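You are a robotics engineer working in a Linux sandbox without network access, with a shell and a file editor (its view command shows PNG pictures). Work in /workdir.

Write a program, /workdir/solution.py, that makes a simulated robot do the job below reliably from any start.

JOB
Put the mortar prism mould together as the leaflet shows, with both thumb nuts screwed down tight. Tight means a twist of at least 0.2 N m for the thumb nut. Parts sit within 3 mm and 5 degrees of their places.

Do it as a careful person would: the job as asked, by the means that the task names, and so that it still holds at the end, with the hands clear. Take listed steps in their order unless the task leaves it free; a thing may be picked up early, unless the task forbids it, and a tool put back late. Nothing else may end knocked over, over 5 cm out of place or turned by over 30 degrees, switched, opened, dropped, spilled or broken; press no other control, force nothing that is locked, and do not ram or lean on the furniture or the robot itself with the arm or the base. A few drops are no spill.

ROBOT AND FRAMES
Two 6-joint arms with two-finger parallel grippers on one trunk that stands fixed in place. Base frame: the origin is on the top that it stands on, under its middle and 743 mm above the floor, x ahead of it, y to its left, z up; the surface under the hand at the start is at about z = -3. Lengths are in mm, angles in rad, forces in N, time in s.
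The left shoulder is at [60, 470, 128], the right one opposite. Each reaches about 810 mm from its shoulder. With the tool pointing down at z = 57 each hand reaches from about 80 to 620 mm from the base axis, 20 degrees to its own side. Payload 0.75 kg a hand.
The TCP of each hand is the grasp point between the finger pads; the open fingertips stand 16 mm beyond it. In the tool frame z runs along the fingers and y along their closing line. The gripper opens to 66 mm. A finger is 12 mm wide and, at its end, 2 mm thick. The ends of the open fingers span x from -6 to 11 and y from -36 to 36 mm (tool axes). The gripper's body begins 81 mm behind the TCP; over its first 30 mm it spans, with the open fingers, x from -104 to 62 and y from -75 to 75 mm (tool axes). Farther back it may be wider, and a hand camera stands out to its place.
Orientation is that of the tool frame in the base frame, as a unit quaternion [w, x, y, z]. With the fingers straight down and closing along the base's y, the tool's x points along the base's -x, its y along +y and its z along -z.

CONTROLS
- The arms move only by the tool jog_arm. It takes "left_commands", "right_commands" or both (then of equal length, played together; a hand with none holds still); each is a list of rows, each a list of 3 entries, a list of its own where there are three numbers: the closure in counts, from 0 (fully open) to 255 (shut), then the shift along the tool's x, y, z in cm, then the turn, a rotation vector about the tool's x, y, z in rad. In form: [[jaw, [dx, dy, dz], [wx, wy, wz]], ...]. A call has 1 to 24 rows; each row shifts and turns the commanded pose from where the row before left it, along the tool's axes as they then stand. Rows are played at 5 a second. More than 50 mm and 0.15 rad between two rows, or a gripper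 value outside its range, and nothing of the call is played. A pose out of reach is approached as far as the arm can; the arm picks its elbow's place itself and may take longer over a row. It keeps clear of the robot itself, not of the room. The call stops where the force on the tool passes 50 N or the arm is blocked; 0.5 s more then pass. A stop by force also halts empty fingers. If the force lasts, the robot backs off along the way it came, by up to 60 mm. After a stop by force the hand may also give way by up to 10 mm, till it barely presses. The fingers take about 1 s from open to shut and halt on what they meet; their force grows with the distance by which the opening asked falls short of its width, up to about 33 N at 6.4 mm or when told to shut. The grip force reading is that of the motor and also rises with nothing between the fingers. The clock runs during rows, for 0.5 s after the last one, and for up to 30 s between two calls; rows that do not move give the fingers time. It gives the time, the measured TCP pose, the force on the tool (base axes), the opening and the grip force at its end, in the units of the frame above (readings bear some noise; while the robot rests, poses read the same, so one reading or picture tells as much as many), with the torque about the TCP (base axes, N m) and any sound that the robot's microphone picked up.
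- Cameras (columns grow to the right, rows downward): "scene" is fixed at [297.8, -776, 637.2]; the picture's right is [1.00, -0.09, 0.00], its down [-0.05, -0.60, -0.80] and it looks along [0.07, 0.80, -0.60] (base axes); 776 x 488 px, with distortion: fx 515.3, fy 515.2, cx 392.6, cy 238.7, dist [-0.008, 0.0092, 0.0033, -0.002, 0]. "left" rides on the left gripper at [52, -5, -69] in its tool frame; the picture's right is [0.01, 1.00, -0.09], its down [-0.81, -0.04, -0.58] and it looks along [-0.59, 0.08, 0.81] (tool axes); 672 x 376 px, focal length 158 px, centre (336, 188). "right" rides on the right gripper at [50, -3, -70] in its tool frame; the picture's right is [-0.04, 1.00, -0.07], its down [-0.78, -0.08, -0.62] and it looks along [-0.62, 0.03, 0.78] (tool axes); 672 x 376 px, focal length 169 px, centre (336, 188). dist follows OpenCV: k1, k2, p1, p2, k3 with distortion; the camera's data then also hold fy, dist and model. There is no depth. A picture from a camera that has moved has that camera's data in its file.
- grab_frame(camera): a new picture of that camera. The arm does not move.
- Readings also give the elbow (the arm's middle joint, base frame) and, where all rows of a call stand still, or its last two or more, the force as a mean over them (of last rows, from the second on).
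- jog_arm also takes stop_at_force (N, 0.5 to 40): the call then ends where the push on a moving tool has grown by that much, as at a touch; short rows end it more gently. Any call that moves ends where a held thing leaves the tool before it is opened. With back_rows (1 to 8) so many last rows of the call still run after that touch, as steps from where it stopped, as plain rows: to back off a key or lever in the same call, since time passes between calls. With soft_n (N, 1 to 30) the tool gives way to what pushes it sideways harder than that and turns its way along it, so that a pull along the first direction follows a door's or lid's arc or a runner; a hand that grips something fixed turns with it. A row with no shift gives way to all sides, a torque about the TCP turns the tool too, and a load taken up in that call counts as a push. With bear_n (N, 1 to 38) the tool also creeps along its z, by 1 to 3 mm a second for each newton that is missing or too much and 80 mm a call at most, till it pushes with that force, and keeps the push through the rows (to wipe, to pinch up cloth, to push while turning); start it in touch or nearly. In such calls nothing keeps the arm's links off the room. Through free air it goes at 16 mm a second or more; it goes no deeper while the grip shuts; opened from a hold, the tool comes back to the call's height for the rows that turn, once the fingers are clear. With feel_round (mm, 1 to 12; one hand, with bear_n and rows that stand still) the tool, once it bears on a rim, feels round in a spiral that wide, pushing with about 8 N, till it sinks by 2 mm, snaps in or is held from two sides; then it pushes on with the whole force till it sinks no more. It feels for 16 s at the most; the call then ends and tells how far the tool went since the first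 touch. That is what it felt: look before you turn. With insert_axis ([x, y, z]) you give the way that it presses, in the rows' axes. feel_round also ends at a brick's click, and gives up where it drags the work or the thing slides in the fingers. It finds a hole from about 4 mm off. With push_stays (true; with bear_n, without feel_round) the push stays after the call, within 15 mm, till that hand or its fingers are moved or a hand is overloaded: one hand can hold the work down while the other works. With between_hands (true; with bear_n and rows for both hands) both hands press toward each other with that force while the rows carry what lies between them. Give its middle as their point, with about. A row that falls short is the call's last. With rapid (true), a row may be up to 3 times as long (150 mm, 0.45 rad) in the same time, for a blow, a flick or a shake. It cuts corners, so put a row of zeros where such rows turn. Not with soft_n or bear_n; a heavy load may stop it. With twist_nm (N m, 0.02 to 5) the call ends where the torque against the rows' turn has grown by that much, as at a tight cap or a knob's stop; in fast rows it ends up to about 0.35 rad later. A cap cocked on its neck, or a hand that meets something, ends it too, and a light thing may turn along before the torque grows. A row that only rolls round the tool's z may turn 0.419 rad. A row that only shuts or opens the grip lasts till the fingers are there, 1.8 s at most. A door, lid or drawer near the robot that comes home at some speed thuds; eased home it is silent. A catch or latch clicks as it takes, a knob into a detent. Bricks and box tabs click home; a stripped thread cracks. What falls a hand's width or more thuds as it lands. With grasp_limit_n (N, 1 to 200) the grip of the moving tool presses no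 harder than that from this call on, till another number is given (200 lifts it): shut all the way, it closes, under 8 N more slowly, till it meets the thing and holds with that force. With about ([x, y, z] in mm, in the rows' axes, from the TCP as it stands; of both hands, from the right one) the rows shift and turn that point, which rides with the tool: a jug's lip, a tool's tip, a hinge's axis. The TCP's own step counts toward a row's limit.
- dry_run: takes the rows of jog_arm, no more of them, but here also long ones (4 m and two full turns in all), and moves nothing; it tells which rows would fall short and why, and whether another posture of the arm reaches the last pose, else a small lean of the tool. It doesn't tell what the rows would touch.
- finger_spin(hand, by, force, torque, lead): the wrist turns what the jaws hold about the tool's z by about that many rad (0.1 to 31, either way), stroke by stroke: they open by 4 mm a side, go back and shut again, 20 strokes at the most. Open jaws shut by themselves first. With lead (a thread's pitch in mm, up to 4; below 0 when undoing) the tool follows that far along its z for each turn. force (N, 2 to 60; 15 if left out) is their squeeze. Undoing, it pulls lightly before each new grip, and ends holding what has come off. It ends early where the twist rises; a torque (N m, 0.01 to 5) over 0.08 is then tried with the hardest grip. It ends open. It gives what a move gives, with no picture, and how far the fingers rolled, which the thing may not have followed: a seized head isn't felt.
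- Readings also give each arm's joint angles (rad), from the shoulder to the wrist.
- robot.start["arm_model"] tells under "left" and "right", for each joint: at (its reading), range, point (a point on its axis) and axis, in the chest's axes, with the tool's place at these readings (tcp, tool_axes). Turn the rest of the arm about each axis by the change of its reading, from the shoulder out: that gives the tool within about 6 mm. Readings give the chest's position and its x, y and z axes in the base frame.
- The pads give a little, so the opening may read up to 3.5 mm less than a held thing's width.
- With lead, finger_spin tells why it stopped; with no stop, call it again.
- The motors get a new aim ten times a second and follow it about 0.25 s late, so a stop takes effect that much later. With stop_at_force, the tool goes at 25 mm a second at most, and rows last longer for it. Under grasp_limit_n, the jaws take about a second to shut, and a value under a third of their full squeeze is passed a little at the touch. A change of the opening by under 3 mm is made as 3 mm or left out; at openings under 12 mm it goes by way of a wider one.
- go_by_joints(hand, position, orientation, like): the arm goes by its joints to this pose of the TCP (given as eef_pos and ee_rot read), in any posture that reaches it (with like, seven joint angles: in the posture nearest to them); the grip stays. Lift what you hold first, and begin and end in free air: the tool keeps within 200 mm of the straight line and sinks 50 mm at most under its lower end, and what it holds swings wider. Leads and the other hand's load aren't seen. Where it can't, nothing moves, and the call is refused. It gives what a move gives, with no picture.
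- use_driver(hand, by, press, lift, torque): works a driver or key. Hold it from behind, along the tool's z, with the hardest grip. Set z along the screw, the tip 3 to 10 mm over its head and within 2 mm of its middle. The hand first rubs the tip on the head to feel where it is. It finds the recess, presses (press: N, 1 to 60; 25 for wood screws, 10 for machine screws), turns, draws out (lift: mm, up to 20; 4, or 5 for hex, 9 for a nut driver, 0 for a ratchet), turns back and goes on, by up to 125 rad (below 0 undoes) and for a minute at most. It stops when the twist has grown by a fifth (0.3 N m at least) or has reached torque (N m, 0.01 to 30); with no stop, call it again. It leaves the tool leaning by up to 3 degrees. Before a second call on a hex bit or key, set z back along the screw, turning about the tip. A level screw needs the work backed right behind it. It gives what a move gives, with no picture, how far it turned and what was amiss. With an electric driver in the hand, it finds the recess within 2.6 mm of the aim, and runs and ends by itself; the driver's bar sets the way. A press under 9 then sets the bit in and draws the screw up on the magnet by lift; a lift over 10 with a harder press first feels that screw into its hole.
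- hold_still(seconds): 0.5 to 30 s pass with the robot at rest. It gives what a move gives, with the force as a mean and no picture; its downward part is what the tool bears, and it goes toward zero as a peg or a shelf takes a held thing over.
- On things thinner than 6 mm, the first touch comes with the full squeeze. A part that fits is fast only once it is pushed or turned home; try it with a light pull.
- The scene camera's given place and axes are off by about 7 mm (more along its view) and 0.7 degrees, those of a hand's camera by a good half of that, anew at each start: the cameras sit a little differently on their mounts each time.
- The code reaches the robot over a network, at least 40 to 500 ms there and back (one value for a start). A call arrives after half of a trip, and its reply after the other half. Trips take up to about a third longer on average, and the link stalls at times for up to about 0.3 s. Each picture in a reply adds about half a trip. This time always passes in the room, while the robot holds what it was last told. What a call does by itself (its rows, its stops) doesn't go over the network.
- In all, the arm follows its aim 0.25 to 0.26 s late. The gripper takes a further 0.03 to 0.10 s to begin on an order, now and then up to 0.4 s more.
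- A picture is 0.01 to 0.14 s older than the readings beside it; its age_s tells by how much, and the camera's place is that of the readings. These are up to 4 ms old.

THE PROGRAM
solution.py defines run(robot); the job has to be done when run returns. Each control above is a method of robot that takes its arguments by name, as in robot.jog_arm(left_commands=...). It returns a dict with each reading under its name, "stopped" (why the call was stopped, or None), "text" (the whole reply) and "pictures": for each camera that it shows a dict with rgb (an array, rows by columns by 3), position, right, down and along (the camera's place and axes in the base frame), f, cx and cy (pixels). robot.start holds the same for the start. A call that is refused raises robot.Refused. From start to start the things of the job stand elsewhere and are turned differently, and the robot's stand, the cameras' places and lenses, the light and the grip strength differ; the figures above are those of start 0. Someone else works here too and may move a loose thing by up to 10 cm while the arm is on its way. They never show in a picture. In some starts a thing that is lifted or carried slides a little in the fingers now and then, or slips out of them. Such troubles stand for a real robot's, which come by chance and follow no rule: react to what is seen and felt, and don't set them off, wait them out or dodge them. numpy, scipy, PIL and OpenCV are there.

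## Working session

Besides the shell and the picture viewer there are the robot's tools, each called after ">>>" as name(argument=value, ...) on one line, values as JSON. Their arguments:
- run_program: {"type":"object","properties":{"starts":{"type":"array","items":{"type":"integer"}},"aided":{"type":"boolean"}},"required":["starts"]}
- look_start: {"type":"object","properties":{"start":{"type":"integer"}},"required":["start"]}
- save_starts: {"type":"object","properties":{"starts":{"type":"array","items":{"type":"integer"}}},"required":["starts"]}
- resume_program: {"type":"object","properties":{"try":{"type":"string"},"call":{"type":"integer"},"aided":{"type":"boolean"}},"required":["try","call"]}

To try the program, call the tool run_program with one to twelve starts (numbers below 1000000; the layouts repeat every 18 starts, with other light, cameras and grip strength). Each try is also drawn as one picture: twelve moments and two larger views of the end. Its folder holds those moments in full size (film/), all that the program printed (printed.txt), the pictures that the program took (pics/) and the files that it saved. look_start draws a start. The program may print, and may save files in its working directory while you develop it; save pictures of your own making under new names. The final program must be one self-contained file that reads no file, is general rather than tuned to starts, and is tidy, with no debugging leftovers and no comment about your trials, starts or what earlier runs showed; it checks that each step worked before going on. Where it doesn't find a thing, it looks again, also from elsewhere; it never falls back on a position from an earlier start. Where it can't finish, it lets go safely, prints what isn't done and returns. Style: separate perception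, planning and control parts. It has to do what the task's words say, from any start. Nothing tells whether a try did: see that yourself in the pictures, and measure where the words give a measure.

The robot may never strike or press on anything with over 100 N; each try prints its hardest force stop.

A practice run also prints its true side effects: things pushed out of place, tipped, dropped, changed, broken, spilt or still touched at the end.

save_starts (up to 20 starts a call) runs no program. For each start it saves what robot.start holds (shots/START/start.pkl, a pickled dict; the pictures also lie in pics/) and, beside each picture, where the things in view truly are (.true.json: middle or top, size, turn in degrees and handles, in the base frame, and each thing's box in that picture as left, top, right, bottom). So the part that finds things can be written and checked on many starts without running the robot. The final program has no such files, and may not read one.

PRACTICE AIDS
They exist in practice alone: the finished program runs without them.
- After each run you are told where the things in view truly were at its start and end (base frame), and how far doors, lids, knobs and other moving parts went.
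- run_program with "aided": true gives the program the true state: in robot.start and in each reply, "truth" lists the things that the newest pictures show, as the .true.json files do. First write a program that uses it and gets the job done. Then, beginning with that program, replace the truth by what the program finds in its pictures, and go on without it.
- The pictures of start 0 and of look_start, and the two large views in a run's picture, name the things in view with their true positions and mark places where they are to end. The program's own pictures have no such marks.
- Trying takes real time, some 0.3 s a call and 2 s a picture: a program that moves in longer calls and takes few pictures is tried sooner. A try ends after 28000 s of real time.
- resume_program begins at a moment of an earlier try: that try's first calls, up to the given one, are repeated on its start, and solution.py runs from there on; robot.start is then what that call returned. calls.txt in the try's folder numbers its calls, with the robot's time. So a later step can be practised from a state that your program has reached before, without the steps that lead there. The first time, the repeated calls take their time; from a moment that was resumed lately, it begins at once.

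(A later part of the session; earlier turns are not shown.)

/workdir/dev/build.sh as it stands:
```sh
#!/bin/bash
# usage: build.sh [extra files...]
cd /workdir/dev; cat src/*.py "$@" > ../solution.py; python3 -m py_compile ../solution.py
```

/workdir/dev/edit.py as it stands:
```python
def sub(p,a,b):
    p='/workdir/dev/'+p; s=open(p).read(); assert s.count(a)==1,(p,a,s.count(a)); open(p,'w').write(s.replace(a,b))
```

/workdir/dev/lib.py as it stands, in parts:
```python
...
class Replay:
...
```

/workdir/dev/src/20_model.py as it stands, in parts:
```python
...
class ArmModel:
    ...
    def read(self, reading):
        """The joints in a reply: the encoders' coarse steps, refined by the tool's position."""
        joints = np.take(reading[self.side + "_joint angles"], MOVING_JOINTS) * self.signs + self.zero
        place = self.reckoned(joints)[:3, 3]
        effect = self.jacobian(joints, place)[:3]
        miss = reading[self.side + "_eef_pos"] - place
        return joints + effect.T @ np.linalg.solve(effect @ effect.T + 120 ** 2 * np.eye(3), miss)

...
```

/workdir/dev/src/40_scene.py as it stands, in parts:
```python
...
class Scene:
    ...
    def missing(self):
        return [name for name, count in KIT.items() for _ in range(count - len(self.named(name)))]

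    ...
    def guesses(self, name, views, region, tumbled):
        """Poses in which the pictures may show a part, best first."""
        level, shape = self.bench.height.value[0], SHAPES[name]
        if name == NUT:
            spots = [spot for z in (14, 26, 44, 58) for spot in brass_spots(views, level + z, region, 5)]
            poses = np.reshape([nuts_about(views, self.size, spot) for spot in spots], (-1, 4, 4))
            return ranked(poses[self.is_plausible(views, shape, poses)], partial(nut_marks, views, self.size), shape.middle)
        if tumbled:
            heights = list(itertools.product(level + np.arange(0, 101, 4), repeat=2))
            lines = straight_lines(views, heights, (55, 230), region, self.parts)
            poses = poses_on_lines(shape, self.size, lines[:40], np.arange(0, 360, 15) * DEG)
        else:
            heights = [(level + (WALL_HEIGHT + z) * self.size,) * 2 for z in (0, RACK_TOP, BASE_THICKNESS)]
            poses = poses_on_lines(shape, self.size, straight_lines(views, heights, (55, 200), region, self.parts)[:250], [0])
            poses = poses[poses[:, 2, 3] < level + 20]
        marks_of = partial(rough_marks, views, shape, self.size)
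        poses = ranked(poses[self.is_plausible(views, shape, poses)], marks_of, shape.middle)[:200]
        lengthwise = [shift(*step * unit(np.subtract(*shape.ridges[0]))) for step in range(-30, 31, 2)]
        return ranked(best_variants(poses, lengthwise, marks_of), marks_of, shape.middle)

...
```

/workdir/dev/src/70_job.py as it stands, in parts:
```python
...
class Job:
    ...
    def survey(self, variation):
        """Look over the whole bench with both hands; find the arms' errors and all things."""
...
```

```bash
cd /workdir/dev && sed -i 's/(55, 230), region, self.parts)/(55, 230), region)/; s/(55, 200), region, self.parts)/(55, 200), region)/' src/40_scene.py && cat devhooks.py devrun.py lib.py mv.py mont2.py edit.py && ls ../runs ../runs/014_start7 | head -50
```

```text
# ---- development only ----
import pickle, time, builtins
np.set_printoptions(suppress=True, linewidth=200, precision=2)
_out = open('out.txt', 'w')
def say(*a):
    builtins.print(*a, file=_out, flush=True)
def fmt(six):
    return '[' + ' '.join('%.1f' % v for v in six[:3]) + ' | ' + ' '.join('%.2f' % (v / DEG) for v in six[3:]) + ']'
def six(T): return np.r_[T[:3, 3], rotation_vector(T)]
def draw(view, parts, name=None, z=2):
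    im = cv2.resize(np.ascontiguousarray(view.rgb[:, :, ::-1]).astype(np.uint8), None, fx=z, fy=z, interpolation=cv2.INTER_CUBIC)
    for part in parts:
        if part.held and part.parent is not view.model: continue
        _, px, n, tr = view.visible_edges(part, parts)
        if not len(px): continue
        o, c = view.find_edges(px, n, 2.5, part.shape.brass)
        for u, ok in zip(px, (abs(o) < .8) & (c > .3)):
            cv2.circle(im, tuple((((u + .5) * z - .5) * 16).round().astype(int)), 12, (0, 255, 0) if ok else (0, 0, 255), -1, cv2.LINE_AA, 4)
    if name: cv2.imwrite(name + '.jpg', im, [cv2.IMWRITE_JPEG_QUALITY, 90])
    return im
class Spy:
    def __init__(s, robot): s._r = robot; s.start = robot.start; s.Refused = robot.Refused; s.n = 0; s.log = []; s.last = robot.start
    def __getattr__(s, name):
        def call(**k):
            r = getattr(s._r, name)(**k); s.n += 1; s.last = r; s.log.append((name, k, r))
            extra = [l for l in r['text'].split('\n') if not l.startswith(('left_', 'right_', 'chest', 't:', 'taken', 'right joints', 'left joints', 'truth'))]
            if r['stopped'] or extra: say('   #%d' % s.n, name, r['stopped'], extra)
            return r
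        return call
    def dump(s): pickle.dump((s.start, s.log), open('log.pkl', 'wb'))
_count = itertools.count()
def note(tag, view, scene, *a):
    n = next(_count); say('  [%03d]' % n, tag, *a); draw(view, scene.parts, 'v%03d_%s' % (n, tag))
def _truth(job):
    if 'truth' not in job.robot.start: return []
    return job.robot.grab_frame(camera='scene').get('truth', [])
def truth_of(job, part):
    T = [t for t in job.robot.last.get('truth', []) if t['name'].endswith(part.name)]
    if not T: return ''
    t = min(T, key=lambda t: norm(part.middle() - t['centre'])); return (t['centre'], t['yaw'], t['tilt'])
def report(job):
    for t in _truth(job):
        ps = [p for p in job.scene.parts if t['name'].endswith(p.name) and not p.held]
        d = min([norm(carry(p.matrix(), {BASE: (0, 0, 2), PLATE: (-8.6, 0, 20)}.get(p.name, p.shape.middle)) - t['centre']) for p in ps] + [999])
        if d > 11 and t['name'] != 'leaflet': say('   truth differs %.0f' % d, t['name'], t['centre'], t['yaw'], t['tilt'])
class _P(pickle.Pickler):
    def persistent_id(s, o):
        if isinstance(o, type) and globals().get(o.__name__) is o and o.__module__ == Job.__module__: return o.__name__
        if isinstance(o, Spy): return 'robot'
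        if isinstance(o, Shape):
            for k, v in SHAPES.items():
                if v is o: return 'shape:' + k
def save(job, tag):
    fs = job.finger_sightings; job.finger_sightings = []
    with open('job_%04d.pkl' % job.robot.n, 'wb') as f: _P(f).dump(job)
    job.finger_sightings = fs; say('SAVED', job.robot.n, 't=%.0f' % job.robot.last['t'], 'real %.0f' % (time.time() - _t0))
def restore(path, robot):
    class U(pickle.Unpickler):
        def persistent_load(s, k): return robot if k == 'robot' else SHAPES[k[6:]] if k.startswith('shape:') else globals()[k]
    return U(open(path, 'rb')).load()
_t0 = time.time(); RESUME = None; MOST_TROUBLES = 6
def run(robot):
    robot = Spy(robot)
    try:
        job = restore(RESUME, robot) if RESUME else Job(robot)
        if RESUME: robot.n = int(RESUME[-8:-4])
        done = job.work(); job.stand_back()
        say('END', done, job.undone(), robot.n, robot.last['t'], 'real %.0f' % (time.time() - _t0)); print('END', done, job.undone())
    except Exception:
        import traceback; say(traceback.format_exc()); raise
    finally: robot.dump()
import glob, pickle, sys, os
_src = ''.join(open(f).read() for f in sorted(glob.glob('/workdir/dev/src/*.py')))
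exec(compile(_src, '/tmp/_lib.py', 'exec')); open('/tmp/_lib.py', 'w').write(_src)
np.set_printoptions(suppress=True, linewidth=220, precision=1)
_h = open('/workdir/dev/devhooks.py').read().replace("open('out.txt', 'w')", "sys.stdout"); exec(_h)
def load(run): return pickle.load(open('/workdir/runs/' + run + '/log.pkl', 'rb'))
class Replay:
    Refused = KeyError
    def __init__(s, run): s.start, s.log = load(run); s.n = 0; s.last = s.start
    def __getattr__(s, name):
        def call(**k):
            if name == 'grab_frame':
                while s.log[s.n][0] != name: s.n += 1
            elif s.log[s.n][0] != name: return s.last
            s.last = s.log[s.n][2]; s.n += 1; return s.last
        return call
import sys,glob,cv2,numpy as np
R='/workdir/runs/'+sys.argv[1]+'/'
ims=[cv2.imread(glob.glob(R+'v%03d*'%int(i))[0]) for i in sys.argv[2:]]
if len(ims)>1:
    ims+=[ims[0]*0]*(len(ims)%2); im=cv2.resize(np.vstack([np.hstack(ims[i:i+2]) for i in range(0,len(ims),2)]),None,fx=.7,fy=.7,interpolation=cv2.INTER_AREA)
else: im=ims[0]
cv2.imwrite('/tmp/a.png',im)
import sys,glob,cv2,numpy as np
R='/workdir/runs/'+sys.argv[1]+'/pics/'
fs=sorted(glob.glob(R+'*_%s.png'%sys.argv[2]))[1:10]
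ims=[cv2.imread(f) for f in fs]
cv2.imwrite('/tmp/a.png',np.vstack([np.hstack(ims[i:i+3]) for i in range(0,9,3)]))
def sub(p,a,b):
    p='/workdir/dev/'+p; s=open(p).read(); assert s.count(a)==1,(p,a,s.count(a)); open(p,'w').write(s.replace(a,b))
../runs:
002_start1
003_start0
004_start0
005_start18
005_start7
005_start9
006_start18
006_start3
006_start7
007_start3
008_start13
008_start9
009_start9
010_start13
010_start3
010_start7
010_start9
011_start7
011_start9
012_start7
013_start18
013_start19
013_start20
013_start21
013_start22
013_start23
013_start24
013_start25
013_start26
013_start27
013_start28
013_start29
014_start2
014_start7

../runs/014_start7:
calls.txt
film
film.png
job_0000.pkl
log.pkl
out.txt
pics
printed.txt
solution.py
```

```bash
cd /workdir/dev && cat > off1.py <<'EOF'
exec(open('/workdir/dev/lib.py').read())
def save(*a): pass
def report(*a): pass
def truth_of(*a): return ''
def note(*a): pass
job=Job(Replay(sys.argv[1]))
t=time.time()
job.survey(0.0)
print(time.time()-t, job.scene.missing())
EOF
python3 off1.py 014_start7 | grep -v swung; python3 off1.py 014_start2 | grep -v swung
```

```text
   leaflet [0.75, 0.77, 0.8, 0.78, 0.78, 0.78, 0.69, 0.68, 0.75]
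   search False ['end plate', 'divider'] 51 [('e', 0.82, [216.0, -437.0, 15.0]), ('e', 0.8, [216.0, -437.0, 16.0]), ('e', 0.75, [369.0, -292.0, 14.0])]
     new end plate [ 215.58 -437.1    15.46] lean 0 novelty 1.00 0.79
     new end plate [ 368.51 -291.9    14.44] lean 0 novelty 1.00 0.73
     new divider [235.98 142.08  22.67] lean 0 novelty 1.00 0.69
     new divider [229.38 229.4   22.5 ] lean 0 novelty 1.00 0.73
     new divider [231.9  185.34  22.7 ] lean 0 novelty 0.94 0.71
     new divider [229.53 272.83  23.78] lean 0 novelty 1.00 0.79
   search True ['thumb nut'] 31 [('t', 0.91, [387.0, 299.0, 14.0]), ('t', 0.9, [386.0, 299.0, 14.0]), ('t', 0.89, [386.0, 300.0, 14.0])]
     new thumb nut [386.57 299.36  13.82] lean 72 novelty 1.00 0.89
     new thumb nut [252.94 343.82   8.76] lean 86 novelty 1.00 0.82
     review base None [345.36 -37.49   8.16] 0.81 [0.3 0.3 -0.0 | 0.00 0.00 -0.03]
     review end plate None [ 216.21 -437.16   15.49] 0.85 [-0.2 -0.2 -0.2 | -0.05 0.38 -0.01]
     review end plate None [ 368.88 -290.85   14.83] 0.77 [-0.1 0.4 0.1 | -0.12 -0.06 -0.01]
     review divider None [236.04 141.85  23.23] 0.93 [-0.0 -0.5 0.1 | -0.36 0.06 0.06]
     review divider None [228.4  229.08  23.33] 0.94 [-0.1 -0.9 0.0 | -1.91 -0.11 0.05]
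     review divider None [232.13 185.71  23.26] 0.94 [-0.2 -0.4 -0.0 | -0.14 0.11 0.06]
     review divider None [229.38 273.15  23.52] 0.90 [-0.1 -0.4 0.1 | -0.58 0.01 0.07]
     review thumb nut None [386.45 299.46  13.85] 0.93 [-0.1 0.1 0.0 | -0.13 -0.30 -0.05]
     review thumb nut None [252.99 343.82   9.31] 0.87 [0.0 -0.0 0.5 | -0.66 0.98 0.17]
19.707988023757935 []
   leaflet [0.75, 0.78, 0.75, 0.81, 0.82, 0.82, 0.71, 0.71, 0.72]
   search False ['end plate', 'divider'] 51 [('e', 0.86, [336.0, -194.0, 11.0]), ('e', 0.74, [271.0, -391.0, 12.0]), ('d', 0.91, [282.0, 246.0, 20.0])]
     new end plate [ 335.81 -194.05   11.14] lean 0 novelty 1.00 0.84
     new end plate [ 271.17 -391.09   12.38] lean 0 novelty 1.00 0.72
     new divider [281.61 245.95  20.12] lean 0 novelty 1.00 0.91
     new divider [280.04 291.63  19.79] lean 0 novelty 1.00 0.84
     new divider [278.32 337.47  19.68] lean 0 novelty 1.00 0.81
     new divider [283.32 200.5   20.16] lean 0 novelty 0.97 0.73
   search True ['thumb nut'] 31 [('t', 0.87, [478.0, 44.0, 3.0]), ('t', 0.86, [487.0, 186.0, 3.0]), ('t', 0.86, [487.0, 186.0, 3.0])]
     new thumb nut [477.54  44.48   2.85] lean 87 novelty 1.00 0.88
     new thumb nut [487.15 185.84   3.42] lean 85 novelty 1.00 0.86
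     review base None [273.24  32.23   3.85] 0.91 [-0.1 0.0 -0.0 | 0.00 0.01 -0.02]
     review end plate None [ 336.19 -194.05    9.46] 0.88 [-0.4 -0.2 -0.3 | -0.12 -0.07 0.02]
     review end plate None [ 271.77 -391.11    9.5 ] 0.90 [-0.3 -0.5 0.0 | -0.17 0.15 0.04]
     review divider None [281.06 246.84  17.97] 0.94 [-0.0 0.1 -0.1 | -0.87 0.04 0.02]
     review divider None [279.58 292.25  18.02] 0.94 [-0.1 -0.2 0.0 | -1.85 -0.05 0.05]
     review divider None [277.9  337.92  18.03] 0.92 [-0.1 -0.3 0.1 | -2.21 -0.08 0.07]
     review divider None [282.74 201.4   17.92] 0.91 [-0.1 0.2 -0.3 | -0.03 0.13 0.01]
     review thumb nut None [477.39  44.66   3.53] 0.89 [-0.1 0.2 0.7 | 0.15 0.83 0.07]
     review thumb nut None [486.98 186.1    3.88] 0.89 [-0.2 0.3 0.5 | -0.40 0.22 -0.24]
19.73790407180786 []
```

```bash
cd /workdir/dev && ./build.sh devhooks.py devrun.py
```

```text
(no output)
```

>>> run_program(starts=[7,2], aided=true)

```text
start 7: the program crashed; ended at 197 s after 73 calls; force stops 0; side effects: none; picture: runs/015_start7/film.png
truly, at the start (base frame, mm): mould base middle [344.0, -39.0, 14.0], turned -38.0 degrees; end plate middle [366.0, -302.0, 17.0], turned -105.0 degrees; end plate middle [205.0, -437.0, 17.0], turned 178.0 degrees; mould divider middle [229.0, 271.0, 26.0], turned 5.0 degrees; mould divider middle [228.0, 228.0, 26.0], turned 5.0 degrees; mould divider middle [232.0, 184.0, 26.0], turned 5.0 degrees; mould divider middle [236.0, 140.0, 26.0], turned 5.0 degrees; thumb nut middle [384.0, 297.0, 16.0], turned -21.0 degrees; thumb nut middle [251.0, 340.0, 11.0], turned 34.0 degrees; leaflet middle [643.0, -139.0, 127.0], turned -87.0 degrees
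truly, at the end (base frame, mm): mould base middle [344.0, -39.0, 14.0], turned -38.0 degrees; end plate middle [366.0, -302.0, 17.0], turned -105.0 degrees; end plate middle [205.0, -437.0, 17.0], turned 178.0 degrees; mould divider middle [229.0, 271.0, 26.0], turned 5.0 degrees; mould divider middle [228.0, 228.0, 26.0], turned 5.0 degrees; mould divider middle [232.0, 184.0, 26.0], turned 5.0 degrees; mould divider middle [236.0, 140.0, 26.0], turned 5.0 degrees; thumb nut middle [384.0, 297.0, 16.0], turned -21.0 degrees; thumb nut middle [251.0, 340.0, 11.0], turned 34.0 degrees
Traceback (most recent call last):
  File "solution.py", line 2037, in run
    done = job.work(); job.stand_back()
  File "solution.py", line 1938, in work
    save(self, 'step')  # DEV
    ~~~~^^^^^^^^^^^^^^
  File "solution.py", line 2026, in save
    job.finger_sightings = fs; say('SAVED', job.robot.n, 't=%.0f' % job.robot.last['t'], 'real %.0f' % (time.time() - _t0))
                                                                    ~~~~~~~~~~~~~~^^^^^
KeyError: 't'

start 2: the program crashed; ended at 114 s after 45 calls; force stops 0; side effects: none; picture: runs/015_start2/film.png
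truly, at the start (base frame, mm): mould base middle [275.0, 34.0, 10.0], turned 8.0 degrees; end plate middle [334.0, -202.0, 14.0], turned -111.0 degrees; end plate middle [263.0, -392.0, 14.0], turned -159.0 degrees; mould divider middle [279.0, 339.0, 23.0], turned 2.0 degrees; mould divider middle [281.0, 293.0, 23.0], turned 2.0 degrees; mould divider middle [283.0, 248.0, 23.0], turned 2.0 degrees; mould divider middle [284.0, 203.0, 23.0], turned 2.0 degrees; thumb nut middle [478.0, 46.0, 7.0], turned 170.0 degrees; thumb nut middle [488.0, 188.0, 7.0], turned -116.0 degrees; leaflet middle [649.0, 74.0, 129.0], turned -88.0 degrees
truly, at the end (base frame, mm): mould base middle [275.0, 34.0, 10.0], turned 8.0 degrees; end plate middle [334.0, -202.0, 14.0], turned -111.0 degrees; end plate middle [263.0, -392.0, 14.0], turned -159.0 degrees; mould divider middle [279.0, 339.0, 23.0], turned 2.0 degrees; mould divider middle [281.0, 293.0, 23.0], turned 2.0 degrees; mould divider middle [283.0, 248.0, 23.0], turned 2.0 degrees; mould divider middle [284.0, 203.0, 23.0], turned 2.0 degrees; thumb nut middle [478.0, 46.0, 7.0], turned 170.0 degrees; thumb nut middle [488.0, 188.0, 7.0], turned -116.0 degrees; leaflet middle [649.0, 74.0, 129.0], turned -88.0 degrees
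Traceback (most recent call last):
  File "solution.py", line 2037, in run
    done = job.work(); job.stand_back()
  File "solution.py", line 1938, in work
    save(self, 'step')  # DEV
    ~~~~^^^^^^^^^^^^^^
  File "solution.py", line 2026, in save
    job.finger_sightings = fs; say('SAVED', job.robot.n, 't=%.0f' % job.robot.last['t'], 'real %.0f' % (time.time() - _t0))
                                                                    ~~~~~~~~~~~~~~^^^^^
KeyError: 't'
```

```bash
cd /workdir/dev && python3 - <<'EOF'
from edit import sub
sub('devhooks.py',"s.last = r; s.log","s.last = r; s.t = r.get('t', s.t); s.log")
sub('devhooks.py',"s.log = []; s.last","s.log = []; s.t = 0; s.last")
s=open('devrun.py').read().replace("job.robot.last['t']","job.robot.t").replace("robot.last['t']","robot.t"); open('devrun.py','w').write(s)
EOF
./build.sh devhooks.py devrun.py; which pyflakes pylint flake8 ruff; python3 -c "import pyflakes"
```

```text
which: no pyflakes in (/usr/local/sbin:/usr/local/bin:/usr/sbin:/usr/bin:/sbin:/bin)
which: no pylint in (/usr/local/sbin:/usr/local/bin:/usr/sbin:/usr/bin:/sbin:/bin)
which: no flake8 in (/usr/local/sbin:/usr/local/bin:/usr/sbin:/usr/bin:/sbin:/bin)
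which: no ruff in (/usr/local/sbin:/usr/local/bin:/usr/sbin:/usr/bin:/sbin:/bin)
Traceback (most recent call last):
  File "<string>", line 1, in <module>
    import pyflakes
ModuleNotFoundError: No module named 'pyflakes'
```

>>> run_program(starts=[7,2], aided=true)

```text
start 7: the program ran to its end; ended at 984 s after 670 calls; force stops 0; side effects: none; picture: runs/016_start7/film.png
truly, at the start (base frame, mm): mould base middle [344.0, -39.0, 14.0], turned -38.0 degrees; end plate middle [366.0, -302.0, 17.0], turned -105.0 degrees; end plate middle [205.0, -437.0, 17.0], turned 178.0 degrees; mould divider middle [229.0, 271.0, 26.0], turned 5.0 degrees; mould divider middle [228.0, 228.0, 26.0], turned 5.0 degrees; mould divider middle [232.0, 184.0, 26.0], turned 5.0 degrees; mould divider middle [236.0, 140.0, 26.0], turned 5.0 degrees; thumb nut middle [384.0, 297.0, 16.0], turned -21.0 degrees; thumb nut middle [251.0, 340.0, 11.0], turned 34.0 degrees; leaflet middle [643.0, -139.0, 127.0], turned -87.0 degrees
truly, at the end (base frame, mm): mould base middle [346.0, -38.0, 14.0], turned -38.0 degrees; end plate middle [423.0, -97.0, 31.0], turned -37.0 degrees; end plate middle [268.0, 22.0, 31.0], turned 142.0 degrees; mould divider middle [231.0, 271.0, 26.0], turned 5.0 degrees; mould divider middle [228.0, 228.0, 26.0], turned 5.0 degrees; mould divider middle [232.0, 184.0, 26.0], turned 5.0 degrees; mould divider middle [236.0, 140.0, 26.0], turned 5.0 degrees; thumb nut middle [429.0, -102.0, 42.0], turned 49.0 degrees; thumb nut middle [284.0, 53.0, 26.0], turned -39.0 degrees
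Trouble: the right arm was stopped: stopped in row 4 (right hand): the held thing left the tool; the commanded pose is now the measured one.
Trouble: the left arm was stopped: stopped in row 5 (left hand): the held thing left the tool; the commanded pose is now the measured one.
Trouble: the fingers don't get down to the thumb nut.
Trouble: the fingers don't get down to the end plate.
Trouble: the fingers don't get down to the thumb nut.
Trouble: the fingers don't get down to the end plate.
Trouble: the fingers don't get down to the thumb nut.
END False ['thumb nut', 'divider', 'divider', 'divider', 'divider']

start 2: the program ran to its end; ended at 806 s after 614 calls; force stops 0; side effects: none; picture: runs/016_start2/film.png
truly, at the start (base frame, mm): mould base middle [275.0, 34.0, 10.0], turned 8.0 degrees; end plate middle [334.0, -202.0, 14.0], turned -111.0 degrees; end plate middle [263.0, -392.0, 14.0], turned -159.0 degrees; mould divider middle [279.0, 339.0, 23.0], turned 2.0 degrees; mould divider middle [281.0, 293.0, 23.0], turned 2.0 degrees; mould divider middle [283.0, 248.0, 23.0], turned 2.0 degrees; mould divider middle [284.0, 203.0, 23.0], turned 2.0 degrees; thumb nut middle [478.0, 46.0, 7.0], turned 170.0 degrees; thumb nut middle [488.0, 188.0, 7.0], turned -116.0 degrees; leaflet middle [649.0, 74.0, 129.0], turned -88.0 degrees
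truly, at the end (base frame, mm): mould base middle [273.0, 37.0, 10.0], turned 7.0 degrees; end plate middle [374.0, 48.0, 28.0], turned 7.0 degrees; end plate middle [173.0, 25.0, 28.0], turned -173.0 degrees; mould divider middle [279.0, 339.0, 23.0], turned 2.0 degrees; mould divider middle [281.0, 293.0, 23.0], turned 2.0 degrees; mould divider middle [283.0, 248.0, 23.0], turned 2.0 degrees; mould divider middle [284.0, 203.0, 23.0], turned 2.0 degrees; thumb nut middle [478.0, 54.0, 7.0], turned 87.0 degrees; thumb nut middle [164.0, 24.0, 46.0], turned -108.0 degrees
Trouble: the end plate didn't stay where it was put.
Trouble: the end plate didn't stay where it was put.
Trouble: the left arm was stopped: stopped in row 2 (left hand): the held thing left the tool; the commanded pose is now the measured one.
Trouble: the end plate didn't stay where it was put.
Trouble: the end plate didn't stay where it was put.
Trouble: the end plate didn't stay where it was put.
Trouble: the end plate didn't stay where it was put.
END False ['end plate', 'thumb nut', 'thumb nut', 'divider', 'divider', 'divider', 'divider']
```

```bash
cd /workdir/runs && grep -v "nudge\|swung\|ins h" 016_start7/out.txt | cut -c1-200 | sed -n '20,220p'
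```

```text
     review thumb nut None [386.35 299.62  13.85] 0.93 [-0.2 0.1 0.2 | -0.19 -0.28 -0.25]
     review thumb nut None [253.05 344.     9.06] 0.86 [0.3 0.5 0.2 | -2.13 3.30 1.28]
SAVED 45 t=94 real 94
ROUTE end plate 45 [ 369.05 -290.79   14.36] [('right', (0, 10), array([ 429., -103.,    8.]))]
  [000] pick 0.88 [-0.9 -0.4 0.1 | -0.07 0.02 -0.16] [-0.1 0.1 0.6 | -0.23 -0.02 -0.05]
  [001] pick 0.82 [-1.3 -0.7 0.1 | -0.16 0.02 -0.17] [-0.1 0.1 0.5 | -0.16 0.09 -0.02]
   closed 10.2 10.403081157129643 [1.1 -0.7 -0.9 | -0.32 -0.55 0.25]
  [002] load 0.77 [-1.3 -0.0 1.1 | 0.60 -0.98 0.22] 10.2
SAVED 65 t=136 real 113
DELIVER end plate 65 [('right', (0, 10), array([ 429., -103.,    8.]))]
  [003] load 0.73 [0.2 0.0 -0.4 | 0.00 0.13 -0.00] 10.2
  [004] bearings 0.67 [-1.0 -0.2 0.0 | 0.00 -0.00 0.02] [-0.4 -0.4 0.1 | 0.09 0.10 0.08]
  [005] load 0.79 [0.0 -0.0 -0.1 | 0.08 0.07 0.03] 10.2
  [006] bearings 0.73 [-0.1 -0.4 0.0 | 0.00 -0.00 0.06] [-0.2 0.1 0.4 | 0.14 0.12 0.06]
   inserted 1.0649997494143237
  [007] bearings 0.75 [-0.0 0.1 -0.0 | 0.00 0.00 0.00] [0.0 -0.0 -0.0 | 0.10 0.11 0.02]
   left 0.86 [-0.0 1.0 1.2 | -0.34 0.44 0.28] ([421.0, -99.0, 31.0], -38.0, 0)
SAVED 94 t=166 real 140
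ROUTE end plate 94 [ 216.2  -437.22   14.98] [('right', (1, 0), array([261.,  28.,   8.]))]
  [008] pick 0.88 [-0.0 -1.1 0.1 | 0.05 0.12 0.11] [-0.1 0.0 0.6 | 0.39 0.13 -0.00]
  [009] pick 0.89 [-0.2 -1.3 0.1 | 0.04 0.19 0.07] [-0.1 -0.0 0.7 | 0.37 0.18 0.02]
   closed 10.2 10.403081157129643 [-0.7 -3.9 -0.2 | -1.08 0.25 -0.02]
  [010] load 0.82 [4.5 -0.1 0.4 | -0.84 1.06 -0.01] 10.2
SAVED 113 t=188 real 158
DELIVER end plate 113 [('right', (1, 0), array([261.,  28.,   8.]))]
  [011] load 0.75 [0.1 0.0 -0.3 | 0.17 0.25 -0.01] 10.2
  [012] bearings 0.60 [-0.5 -1.1 0.0 | 0.01 -0.00 0.41] [-0.6 0.2 0.8 | 0.07 0.22 -0.02]
  [013] load 0.73 [-0.0 0.0 -0.0 | -0.01 0.03 0.00] 10.2
  [014] bearings 0.51 [-0.1 -0.9 0.0 | 0.01 0.00 0.20] [-0.4 0.2 1.4 | 0.29 0.33 -0.04]
   inserted 0.08758665502772711
  [015] bearings 0.75 [0.4 0.1 0.0 | 0.01 0.00 -0.46] [0.2 0.1 0.4 | 0.22 0.35 -0.06]
   left 0.82 [-0.4 -0.1 0.7 | -0.14 -0.58 0.04] ([267.0, 21.0, 31.0], 142.0, 0)
SAVED 145 t=225 real 197
ROUTE thumb nut 145 [386.35 299.62  13.85] [('left', 60, array([364., -55.,   8.])), ('right', 0, array([ 428., -105.,   13.]))]
  [016] pick 0.86 [-1.6 0.1 -1.3 | -0.55 -1.96 0.64] [-0.2 0.0 -0.3 | -0.00 -0.02 0.00]
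  [017] pick 0.82 [-1.5 -0.0 -1.6 | -0.74 -2.00 0.09] [-0.2 0.0 -0.3 | 0.01 0.01 -0.00]
   closed 24.8 25.651432990182684 [-0.4 0.3 -1.3 | 0.26 0.73 -0.48]
  [018] load 0.77 [1.0 0.1 -1.1 | 0.16 1.60 0.43] 24.8
SAVED 166 t=262 real 233
DELIVER thumb nut 166 [('left', 60, array([364., -55.,   8.])), ('right', 0, array([ 428., -105.,   13.]))]
  [019] load 0.73 [-0.7 0.0 -0.0 | -0.49 2.64 -0.71] 24.8
  [020] bearings 0.76 [-0.4 2.9 -0.0 | 0.02 -0.00 0.57] [1.1 -0.5 1.8 | -0.01 0.90 0.10]
  [021] load 0.73 [-0.2 -0.1 1.0 | 0.03 -1.07 -0.07] 24.6
  [022] bearings 0.75 [-0.3 1.3 0.0 | 0.02 -0.00 0.08] [0.5 -0.2 1.0 | -0.03 0.91 0.01]
   inserted -2.1728885412071532
   left 0.79 [-0.3 -1.4 0.0 | -0.03 -0.01 0.00] ([363.0, -55.0, 36.0], 79.0, 0)
SAVED 190 t=292 real 267
ROUTE thumb nut 190 [364.35 -49.72  32.29] [('right', 0, array([ 428., -100.,   12.]))]
  [023] pick 0.63 [-1.3 3.5 0.0 | 0.04 -0.03 -0.01] [-0.1 0.3 0.2 | -0.12 -0.14 0.00]
  [024] pick 0.56 [-1.0 3.8 0.1 | 0.04 -0.06 -0.02] [-0.1 0.3 1.1 | -0.01 -0.22 -0.00]
   closed 24.8 25.651432990182684 [0.4 -0.2 0.2 | 0.51 -0.22 0.20]
  [025] load 0.59 [-2.0 -0.0 1.7 | -1.50 2.15 0.03] 24.8
SAVED 211 t=326 real 297
DELIVER thumb nut 211 [('right', 0, array([ 428., -100.,   12.]))]
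  [026] load 0.59 [0.9 -0.2 -0.5 | 0.76 -2.84 0.05] 24.8
  [027] bearings 0.79 [0.8 -2.1 0.0 | 0.00 -0.00 -0.89] [-1.0 -0.6 1.6 | -0.04 -0.12 -0.02]
  [028] load 0.77 [1.5 -0.0 -1.4 | -0.01 -0.88 0.00] 24.8
  [029] bearings 0.80 [0.3 -0.8 0.0 | -0.00 -0.00 -0.03] [-0.4 -0.2 1.5 | -0.02 -0.08 0.05]
   inserted 7.157134301418509
   stroke -2.85433 2.85433 tilt 1.8
     turn 1.9 torque 0.23 [428.7, -117.8, 70.5] [-13.8, -17.0, 22.0] 19.1
     turn 3.8 torque -0.22 [416.8, -99.6, 69.7] [-13.3, -9.9, 14.5] 18.8
   #238 jog_arm stopped in row 4 (right hand): the held thing left the tool; the commanded pose is now the measured one ['stopped in row 4 (right hand): the held thing left the tool; the commanded pos
TROUBLE 238 the right arm was stopped: stopped in row 4 (right hand): the held thing left the tool; the commanded pose is now the measured one
     review base None [346.42 -36.6    7.86] 0.63 [2.0 1.8 -0.0 | 0.02 0.02 0.59]
     review end plate 0 [277.58  15.07  28.07] 0.79 [-1.0 1.1 1.1 | 0.19 -0.72 0.14]
     review end plate 1 [414.77 -90.5   27.83] 0.94 [-0.2 0.9 1.1 | -0.10 0.49 -0.05]
     review thumb nut 1 [ 430.53 -101.9    42.88] 0.87 [-0.1 0.3 -1.2 | -0.49 -0.12 0.00]
  [030] around
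  [031] around
  [032] around
  [033] around
SAVED 254 t=381 real 352
ROUTE end plate 254 [277.58  15.07  28.07] [('left', (1, 10), array([262.,  28.,   8.]))]
  [034] pick 0.89 [-0.2 -0.0 0.1 | -0.04 -0.14 -0.13] [-0.1 0.0 0.5 | 0.43 0.11 0.07]
  [035] pick 0.86 [0.2 -0.0 0.1 | -0.05 -0.25 -0.15] [-0.1 -0.0 0.6 | 0.38 0.14 0.12]
   closed 10.2 10.403081157129643 [-0.3 -1.3 -0.7 | -0.72 0.22 0.55]
  [036] load 0.86 [0.8 -0.0 1.1 | -0.87 0.81 -0.51] 10.2
SAVED 284 t=420 real 382
DELIVER end plate 284 [('left', (1, 10), array([262.,  28.,   8.]))]
  [037] load 0.84 [-0.0 -0.0 0.0 | -0.03 -0.03 0.05] 10.2
  [038] bearings 0.72 [-0.1 0.0 0.0 | -0.00 0.00 0.01] [-0.1 -0.0 0.5 | 0.02 -0.08 0.00]
  [039] load 0.83 [-0.0 0.0 -0.0 | 0.01 0.04 0.00] 10.2
  [040] bearings 0.70 [0.1 -0.1 0.0 | 0.00 0.00 -0.05] [-0.1 0.1 0.8 | 0.12 -0.11 0.01]
   inserted 0.36519984316403864
  [041] bearings 0.82 [-0.1 -0.0 0.0 | -0.00 -0.00 0.06] [-0.1 -0.0 0.0 | -0.08 0.02 -0.01]
   left 0.89 [-0.1 0.3 1.8 | -0.08 -0.71 -0.03] ([268.0, 21.0, 31.0], 142.0, 0)
SAVED 316 t=448 real 412
  [042] bearings 0.82 [0.1 -0.5 0.0 | 0.00 -0.00 -0.05] [-0.2 -0.2 1.0 | -0.17 -0.03 0.03]
  [043] pick 0.74 [-0.0 -0.0 0.2 | 0.05 -0.82 0.01] [-0.1 0.2 0.1 | -0.02 0.09 -0.00]
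  [044] bearings 0.77 [0.1 -0.3 0.0 | -0.00 -0.00 -0.00] [-0.1 -0.1 1.3 | -0.12 0.00 0.01]
  [045] pick 0.72 [-0.0 0.0 1.8 | -0.09 -1.13 0.01] [-0.3 -0.1 0.5 | -0.23 0.01 -0.02]
   stroke -2.85433 2.85433 tilt 0.5
     turn 1.9 torque 0.12 [430.2, -104.4, 70.6] [0.3, 0.1, 9.8] 24.6
     turn 3.8 torque 0.03 [427.3, -101.4, 70.3] [-1.4, 0.1, 5.9] 24.4
     turn 5.7 torque 0.06 [430.7, -99.5, 70.0] [2.9, 2.0, 3.5] 24.6
  [046] bearings 0.71 [-0.2 -0.0 0.0 | -0.01 -0.01 -0.09] [0.1 0.1 1.4 | 0.25 -0.03 0.00]
     height 4.0 ([429.0, -102.0, 47.0], 112.0, 0)
     turn 7.6 torque 0.03 [429.9, -102.8, 69.4] [-2.5, -2.1, 5.0] 24.4
     turn 9.5 torque 0.01 [428.9, -101.5, 69.1] [1.4, 2.3, 3.4] 24.8
     turn 11.4 torque 0.04 [430.1, -101.0, 68.5] [-1.1, -2.0, 1.9] 24.8
  [047] bearings 0.72 [-0.1 0.1 0.0 | -0.01 -0.00 0.06] [-0.0 0.1 1.5 | 0.21 -0.02 0.01]
     height 3.0 ([429.0, -102.0, 46.0], 145.0, 0)
     turn 13.3 torque 0.02 [429.8, -101.5, 70.3] [-7.7, -6.6, -0.2] 24.4
     turn 15.2 torque 0.08 [429.7, -101.7, 70.2] [4.0, 4.3, 2.1] 24.4
     turn 17.1 torque 0.06 [429.7, -101.7, 69.9] [2.7, 2.4, 1.0] 24.4
  [048] bearings 0.74 [-0.1 -0.1 0.0 | -0.01 -0.01 -0.03] [0.1 -0.0 1.6 | 0.21 -0.06 0.01]
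     height 1.8 ([429.0, -102.0, 45.0], 180.0, 0)
     turn 19.0 torque 0.03 [429.9, -101.9, 70.9] [-1.4, -1.1, 0.5] 24.8
     turn 20.9 torque 0.05 [429.6, -101.6, 70.5] [-10.6, -9.2, -0.4] 24.8
     turn 22.8 torque 0.01 [429.7, -101.4, 70.4] [-2.8, -3.0, 0.6] 24.8
  [049] bearings 0.73 [0.1 -0.1 0.0 | -0.01 -0.00 -0.00] [0.0 -0.1 1.4 | 0.21 0.01 0.00]
     height 0.9 ([429.0, -102.0, 44.0], -147.0, 0)
     turn 24.7 torque 0.06 [429.8, -102.4, 72.4] [-4.8, -4.8, 0.3] 24.8
     turn 26.6 torque 0.04 [428.8, -101.6, 72.2] [-8.7, -7.9, -0.2] 24.8
     turn 28.5 torque 0.03 [430.1, -101.1, 71.8] [-0.7, 0.6, 0.4] 24.8
  [050] bearings 0.74 [-0.0 0.1 0.0 | -0.00 -0.00 -0.04] [-0.0 0.1 1.2 | 0.17 0.01 -0.01]
     height 1.7 ([429.0, -102.0, 43.0], -112.0, 0)
     turn 30.4 torque 0.07 [429.8, -101.2, 71.7] [-3.8, -4.3, 0.4] 24.8
     turn 32.3 torque 0.37 [430.2, -101.8, 71.4] [1.7, 0.6, 0.9] 24.8
  [051] bearings 0.72 [0.1 -0.1 0.0 | -0.01 -0.00 -0.01] [-0.0 -0.1 1.4 | 0.22 -0.03 -0.00]
     height -0.8 ([429.0, -102.0, 42.0], 51.0, 0)
     turn 36.2 torque 0.47 [429.5, -100.8, 71.1] [-3.5, -4.9, -0.2] 24.9
  [052] bearings 0.77 [-0.3 -0.1 0.0 | 0.00 -0.01 0.20] [-0.0 -0.2 0.7 | -0.33 0.18 0.05]
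   left 0.79 [0.2 0.4 0.7 | -1.30 -0.20 -0.00] ([429.0, -102.0, 42.0], 49.0, 0)
SAVED 440 t=598 real 545
ROUTE thumb nut 440 [253.05 344.     9.06] [('left', -60, array([453., 253.,  -6.])), ('left', 0, array([262.,  27.,  13.]))]
  [053] pick 0.80 [-1.6 -0.6 -0.3 | 7.52 -10.87 0.17] [0.2 0.0 0.0 | -0.00 -0.02 -0.00]
  [054] pick 0.87 [-1.9 0.0 -0.4 | 4.63 -6.74 -0.08] [0.2 0.0 0.7 | 0.27 -0.11 0.06]
   closed 24.8 25.651432990182684 [-6.1 -0.8 -2.2 | -0.16 1.05 0.15]
  [055] load 0.81 [-5.2 -0.1 -1.1 | 0.58 -3.32 -0.83] 24.8
SAVED 460 t=632 real 576
DELIVER thumb nut 460 [('left', -60, array([453., 253.,  -6.])), ('left', 0, array([262.,  27.,  13.]))]
  [056] load 0.78 [0.6 0.3 0.0 | 0.05 -1.85 -0.52] 24.8
  [057] load 0.81 [-0.1 0.1 0.2 | 0.02 0.35 -0.19] 24.8
   inserted -1.3302577644373796
   left 0.82 [2.7 -0.7 -0.1 | 0.04 0.10 0.00] ([457.0, 247.0, 23.0], 77.0, 0)
SAVED 487 t=668 real 616
ROUTE thumb nut 487 [455.89 252.69  18.01] [('left', 0, array([262.,  27.,  13.]))]
  [058] pick 0.83 [0.9 -3.0 0.0 | -0.05 0.01 -0.00] [-0.2 0.2 0.3 | -0.08 -0.18 0.00]
  [059] pick 0.69 [0.9 -3.1 0.1 | -0.06 -0.02 0.00] [-0.2 0.2 0.5 | -0.08 -0.12 -0.01]
   closed 24.6 25.651432990182684 [-0.1 -0.2 -0.7 | -0.20 -0.04 0.12]
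  [060] load 0.76 [0.6 0.0 -0.6 | -0.30 1.36 0.00] 24.6
SAVED 507 t=692 real 635
DELIVER thumb nut 507 [('left', 0, array([262.,  27.,  13.]))]
  [061] load 0.80 [-0.4 -0.0 0.4 | 0.17 0.79 -0.01] 24.6
  [062] bearings 0.78 [-0.1 1.0 0.0 | 0.00 0.00 0.03] [-0.4 -0.4 1.3 | -0.03 -0.16 0.07]
  [063] load 0.78 [-0.2 -0.0 0.3 | -0.14 -0.12 0.00] 24.6
  [064] bearings 0.74 [-0.2 0.5 0.0 | 0.00 0.00 0.10] [-0.2 -0.2 1.3 | 0.04 -0.10 0.03]
   inserted 6.736878474809558
   stroke -2.85433 2.85433 tilt 2.1
   #529 jog_arm stopped in row 5 (left hand): the held thing left the tool; the commanded pose is now the measured one ['stopped in row 5 (left hand): the held thing left the tool; the commanded pose 
TROUBLE 529 the left arm was stopped: stopped in row 5 (left hand): the held thing left the tool; the commanded pose is now the measured one
     review base None [347.01 -36.52   7.91] 0.84 [1.4 -0.3 -0.0 | -0.01 -0.02 -0.11]
     review end plate 0 [277.78  16.51  28.65] 0.86 [0.1 0.5 1.7 | 0.12 -0.52 0.02]
     review end plate 1 [414.31 -89.16  28.05] 0.83 [1.8 0.4 1.2 | 0.30 -1.25 0.05]
     review divider None [236.88 141.25  23.62] 0.89 [0.7 -0.7 0.8 | -5.25 1.87 1.55]
     review thumb nut 1 [ 431.33 -101.63   38.04] 0.92 [-0.8 -0.2 0.5 | 0.96 -0.35 0.01]
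     review thumb nut 0 [258.51  26.31  42.93] 0.15 [2.2 4.1 -1.0 | -0.91 0.48 0.00]
   search True ['thumb nut'] 28 [('t', 0.89, [282.0, 56.0, 23.0]), ('t', 0.85, [282.0, 56.0, 25.0]), ('t', 0.81, [283.0, 57.0, 24.0])]
     new thumb nut [282.31  56.02  23.03] lean 83 novelty 0.93 0.89
     review base None [347.02 -36.54   7.89] 0.86 [0.0 -0.0 -0.0 | -0.01 -0.02 0.03]
     review end plate 0 [277.75  16.49  28.66] 0.94 [0.0 0.1 1.8 | 0.15 -0.61 -0.26]
     review end plate None [414.15 -89.11  28.19] 0.84 [0.2 0.1 0.1 | 0.20 -1.49 -0.03]
     review divider None [237.1  140.93  23.77] 0.88 [0.2 -0.3 0.2 | -0.58 0.58 0.44]
     review thumb nut 1 [ 431.51 -101.8    37.86] 0.92 [-0.2 0.1 -0.2 | 0.18 -0.56 0.00]
     review thumb nut None [282.54  56.24  21.69] 0.93 [-0.0 -0.4 -1.3 | -0.37 0.00 -0.01]
  [065] around
  [066] around
  [067] around
  [068] around
SAVED 546 t=746 real 696
ROUTE thumb nut 546 [282.54  56.24  21.69] [('left', -45, array([453., 253.,  -6.])), ('left', 0, array([263.,  28.,  13.]))]
  [069] pick 0.57 [1.0 -1.3 5.4 | 3.64 -0.13 -1.47] [-0.4 -0.1 1.2 | 0.01 -0.03 0.00]
  [070] pick 0.70 [1.1 -1.8 5.5 | 12.24 0.02 -0.12] [-0.5 -0.2 1.3 | -0.03 -0.13 -0.02]
TROUBLE 553 the fingers don't get down to the thumb nut
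     review base None [346.97 -36.98   7.9 ] 0.84 [-0.1 -0.4 0.0 | 0.00 0.04 0.17]
     review end plate 0 [277.77  16.5   27.74] 0.95 [0.2 -0.5 0.8 | 0.41 -0.75 -0.43]
     review end plate 1 [414.54 -89.16  27.73] 0.80 [1.9 0.4 0.9 | -0.35 -1.11 0.36]
     review divider None [236.37 139.86  21.57] 0.91 [-0.7 -1.1 -2.2 | -4.78 -1.91 -1.09]
     review divider None [232.65 185.32  23.96] 0.91 [0.4 -0.5 1.0 | -2.36 -1.35 -0.85]
     review thumb nut 1 [ 431.3  -102.4    37.26] 0.86 [0.0 0.6 -0.5 | -0.52 -0.08 -0.01]
     review thumb nut None [282.21  55.99  23.56] 0.92 [-0.9 1.4 -3.7 | 5.99 0.01 -0.15]
  [071] around
  [072] around
  [073] around
  [074] around
SAVED 569 t=793 real 743
ROUTE end plate 569 [414.54 -89.16  27.73] [('right', (0, 0), array([ 431., -101.,    8.]))]
  [075] pick 0.85 [-0.5 2.0 0.0 | -0.05 0.06 -0.34] [-0.2 0.0 0.4 | -0.19 0.11 -0.01]
  [076] pick 0.79 [-0.3 2.3 0.0 | -0.02 0.07 -0.37] [-0.2 0.1 0.3 | -0.25 0.22 -0.01]
TROUBLE 580 the fingers don't get down to the end plate
     review base None [346.12 -36.56   7.9 ] 0.61 [-0.8 0.4 -0.0 | 0.03 0.02 -0.29]
     review end plate 0 [277.02  15.82  27.74] 0.79 [-0.5 0.7 0.7 | 0.38 -0.66 0.23]
     review end plate None [414.53 -90.46  27.91] 0.94 [-1.4 -1.9 0.2 | -0.13 0.47 0.35]
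     review thumb nut 1 [ 430.38 -101.76   37.78] 0.92 [0.2 -0.7 0.6 | 0.17 1.70 -0.01]
     review thumb nut None [281.95  55.43  24.35] 0.74 [-0.9 1.0 0.7 | -9.90 0.60 -2.49]
  [077] around
  [078] around
  [079] around
  [080] around
```

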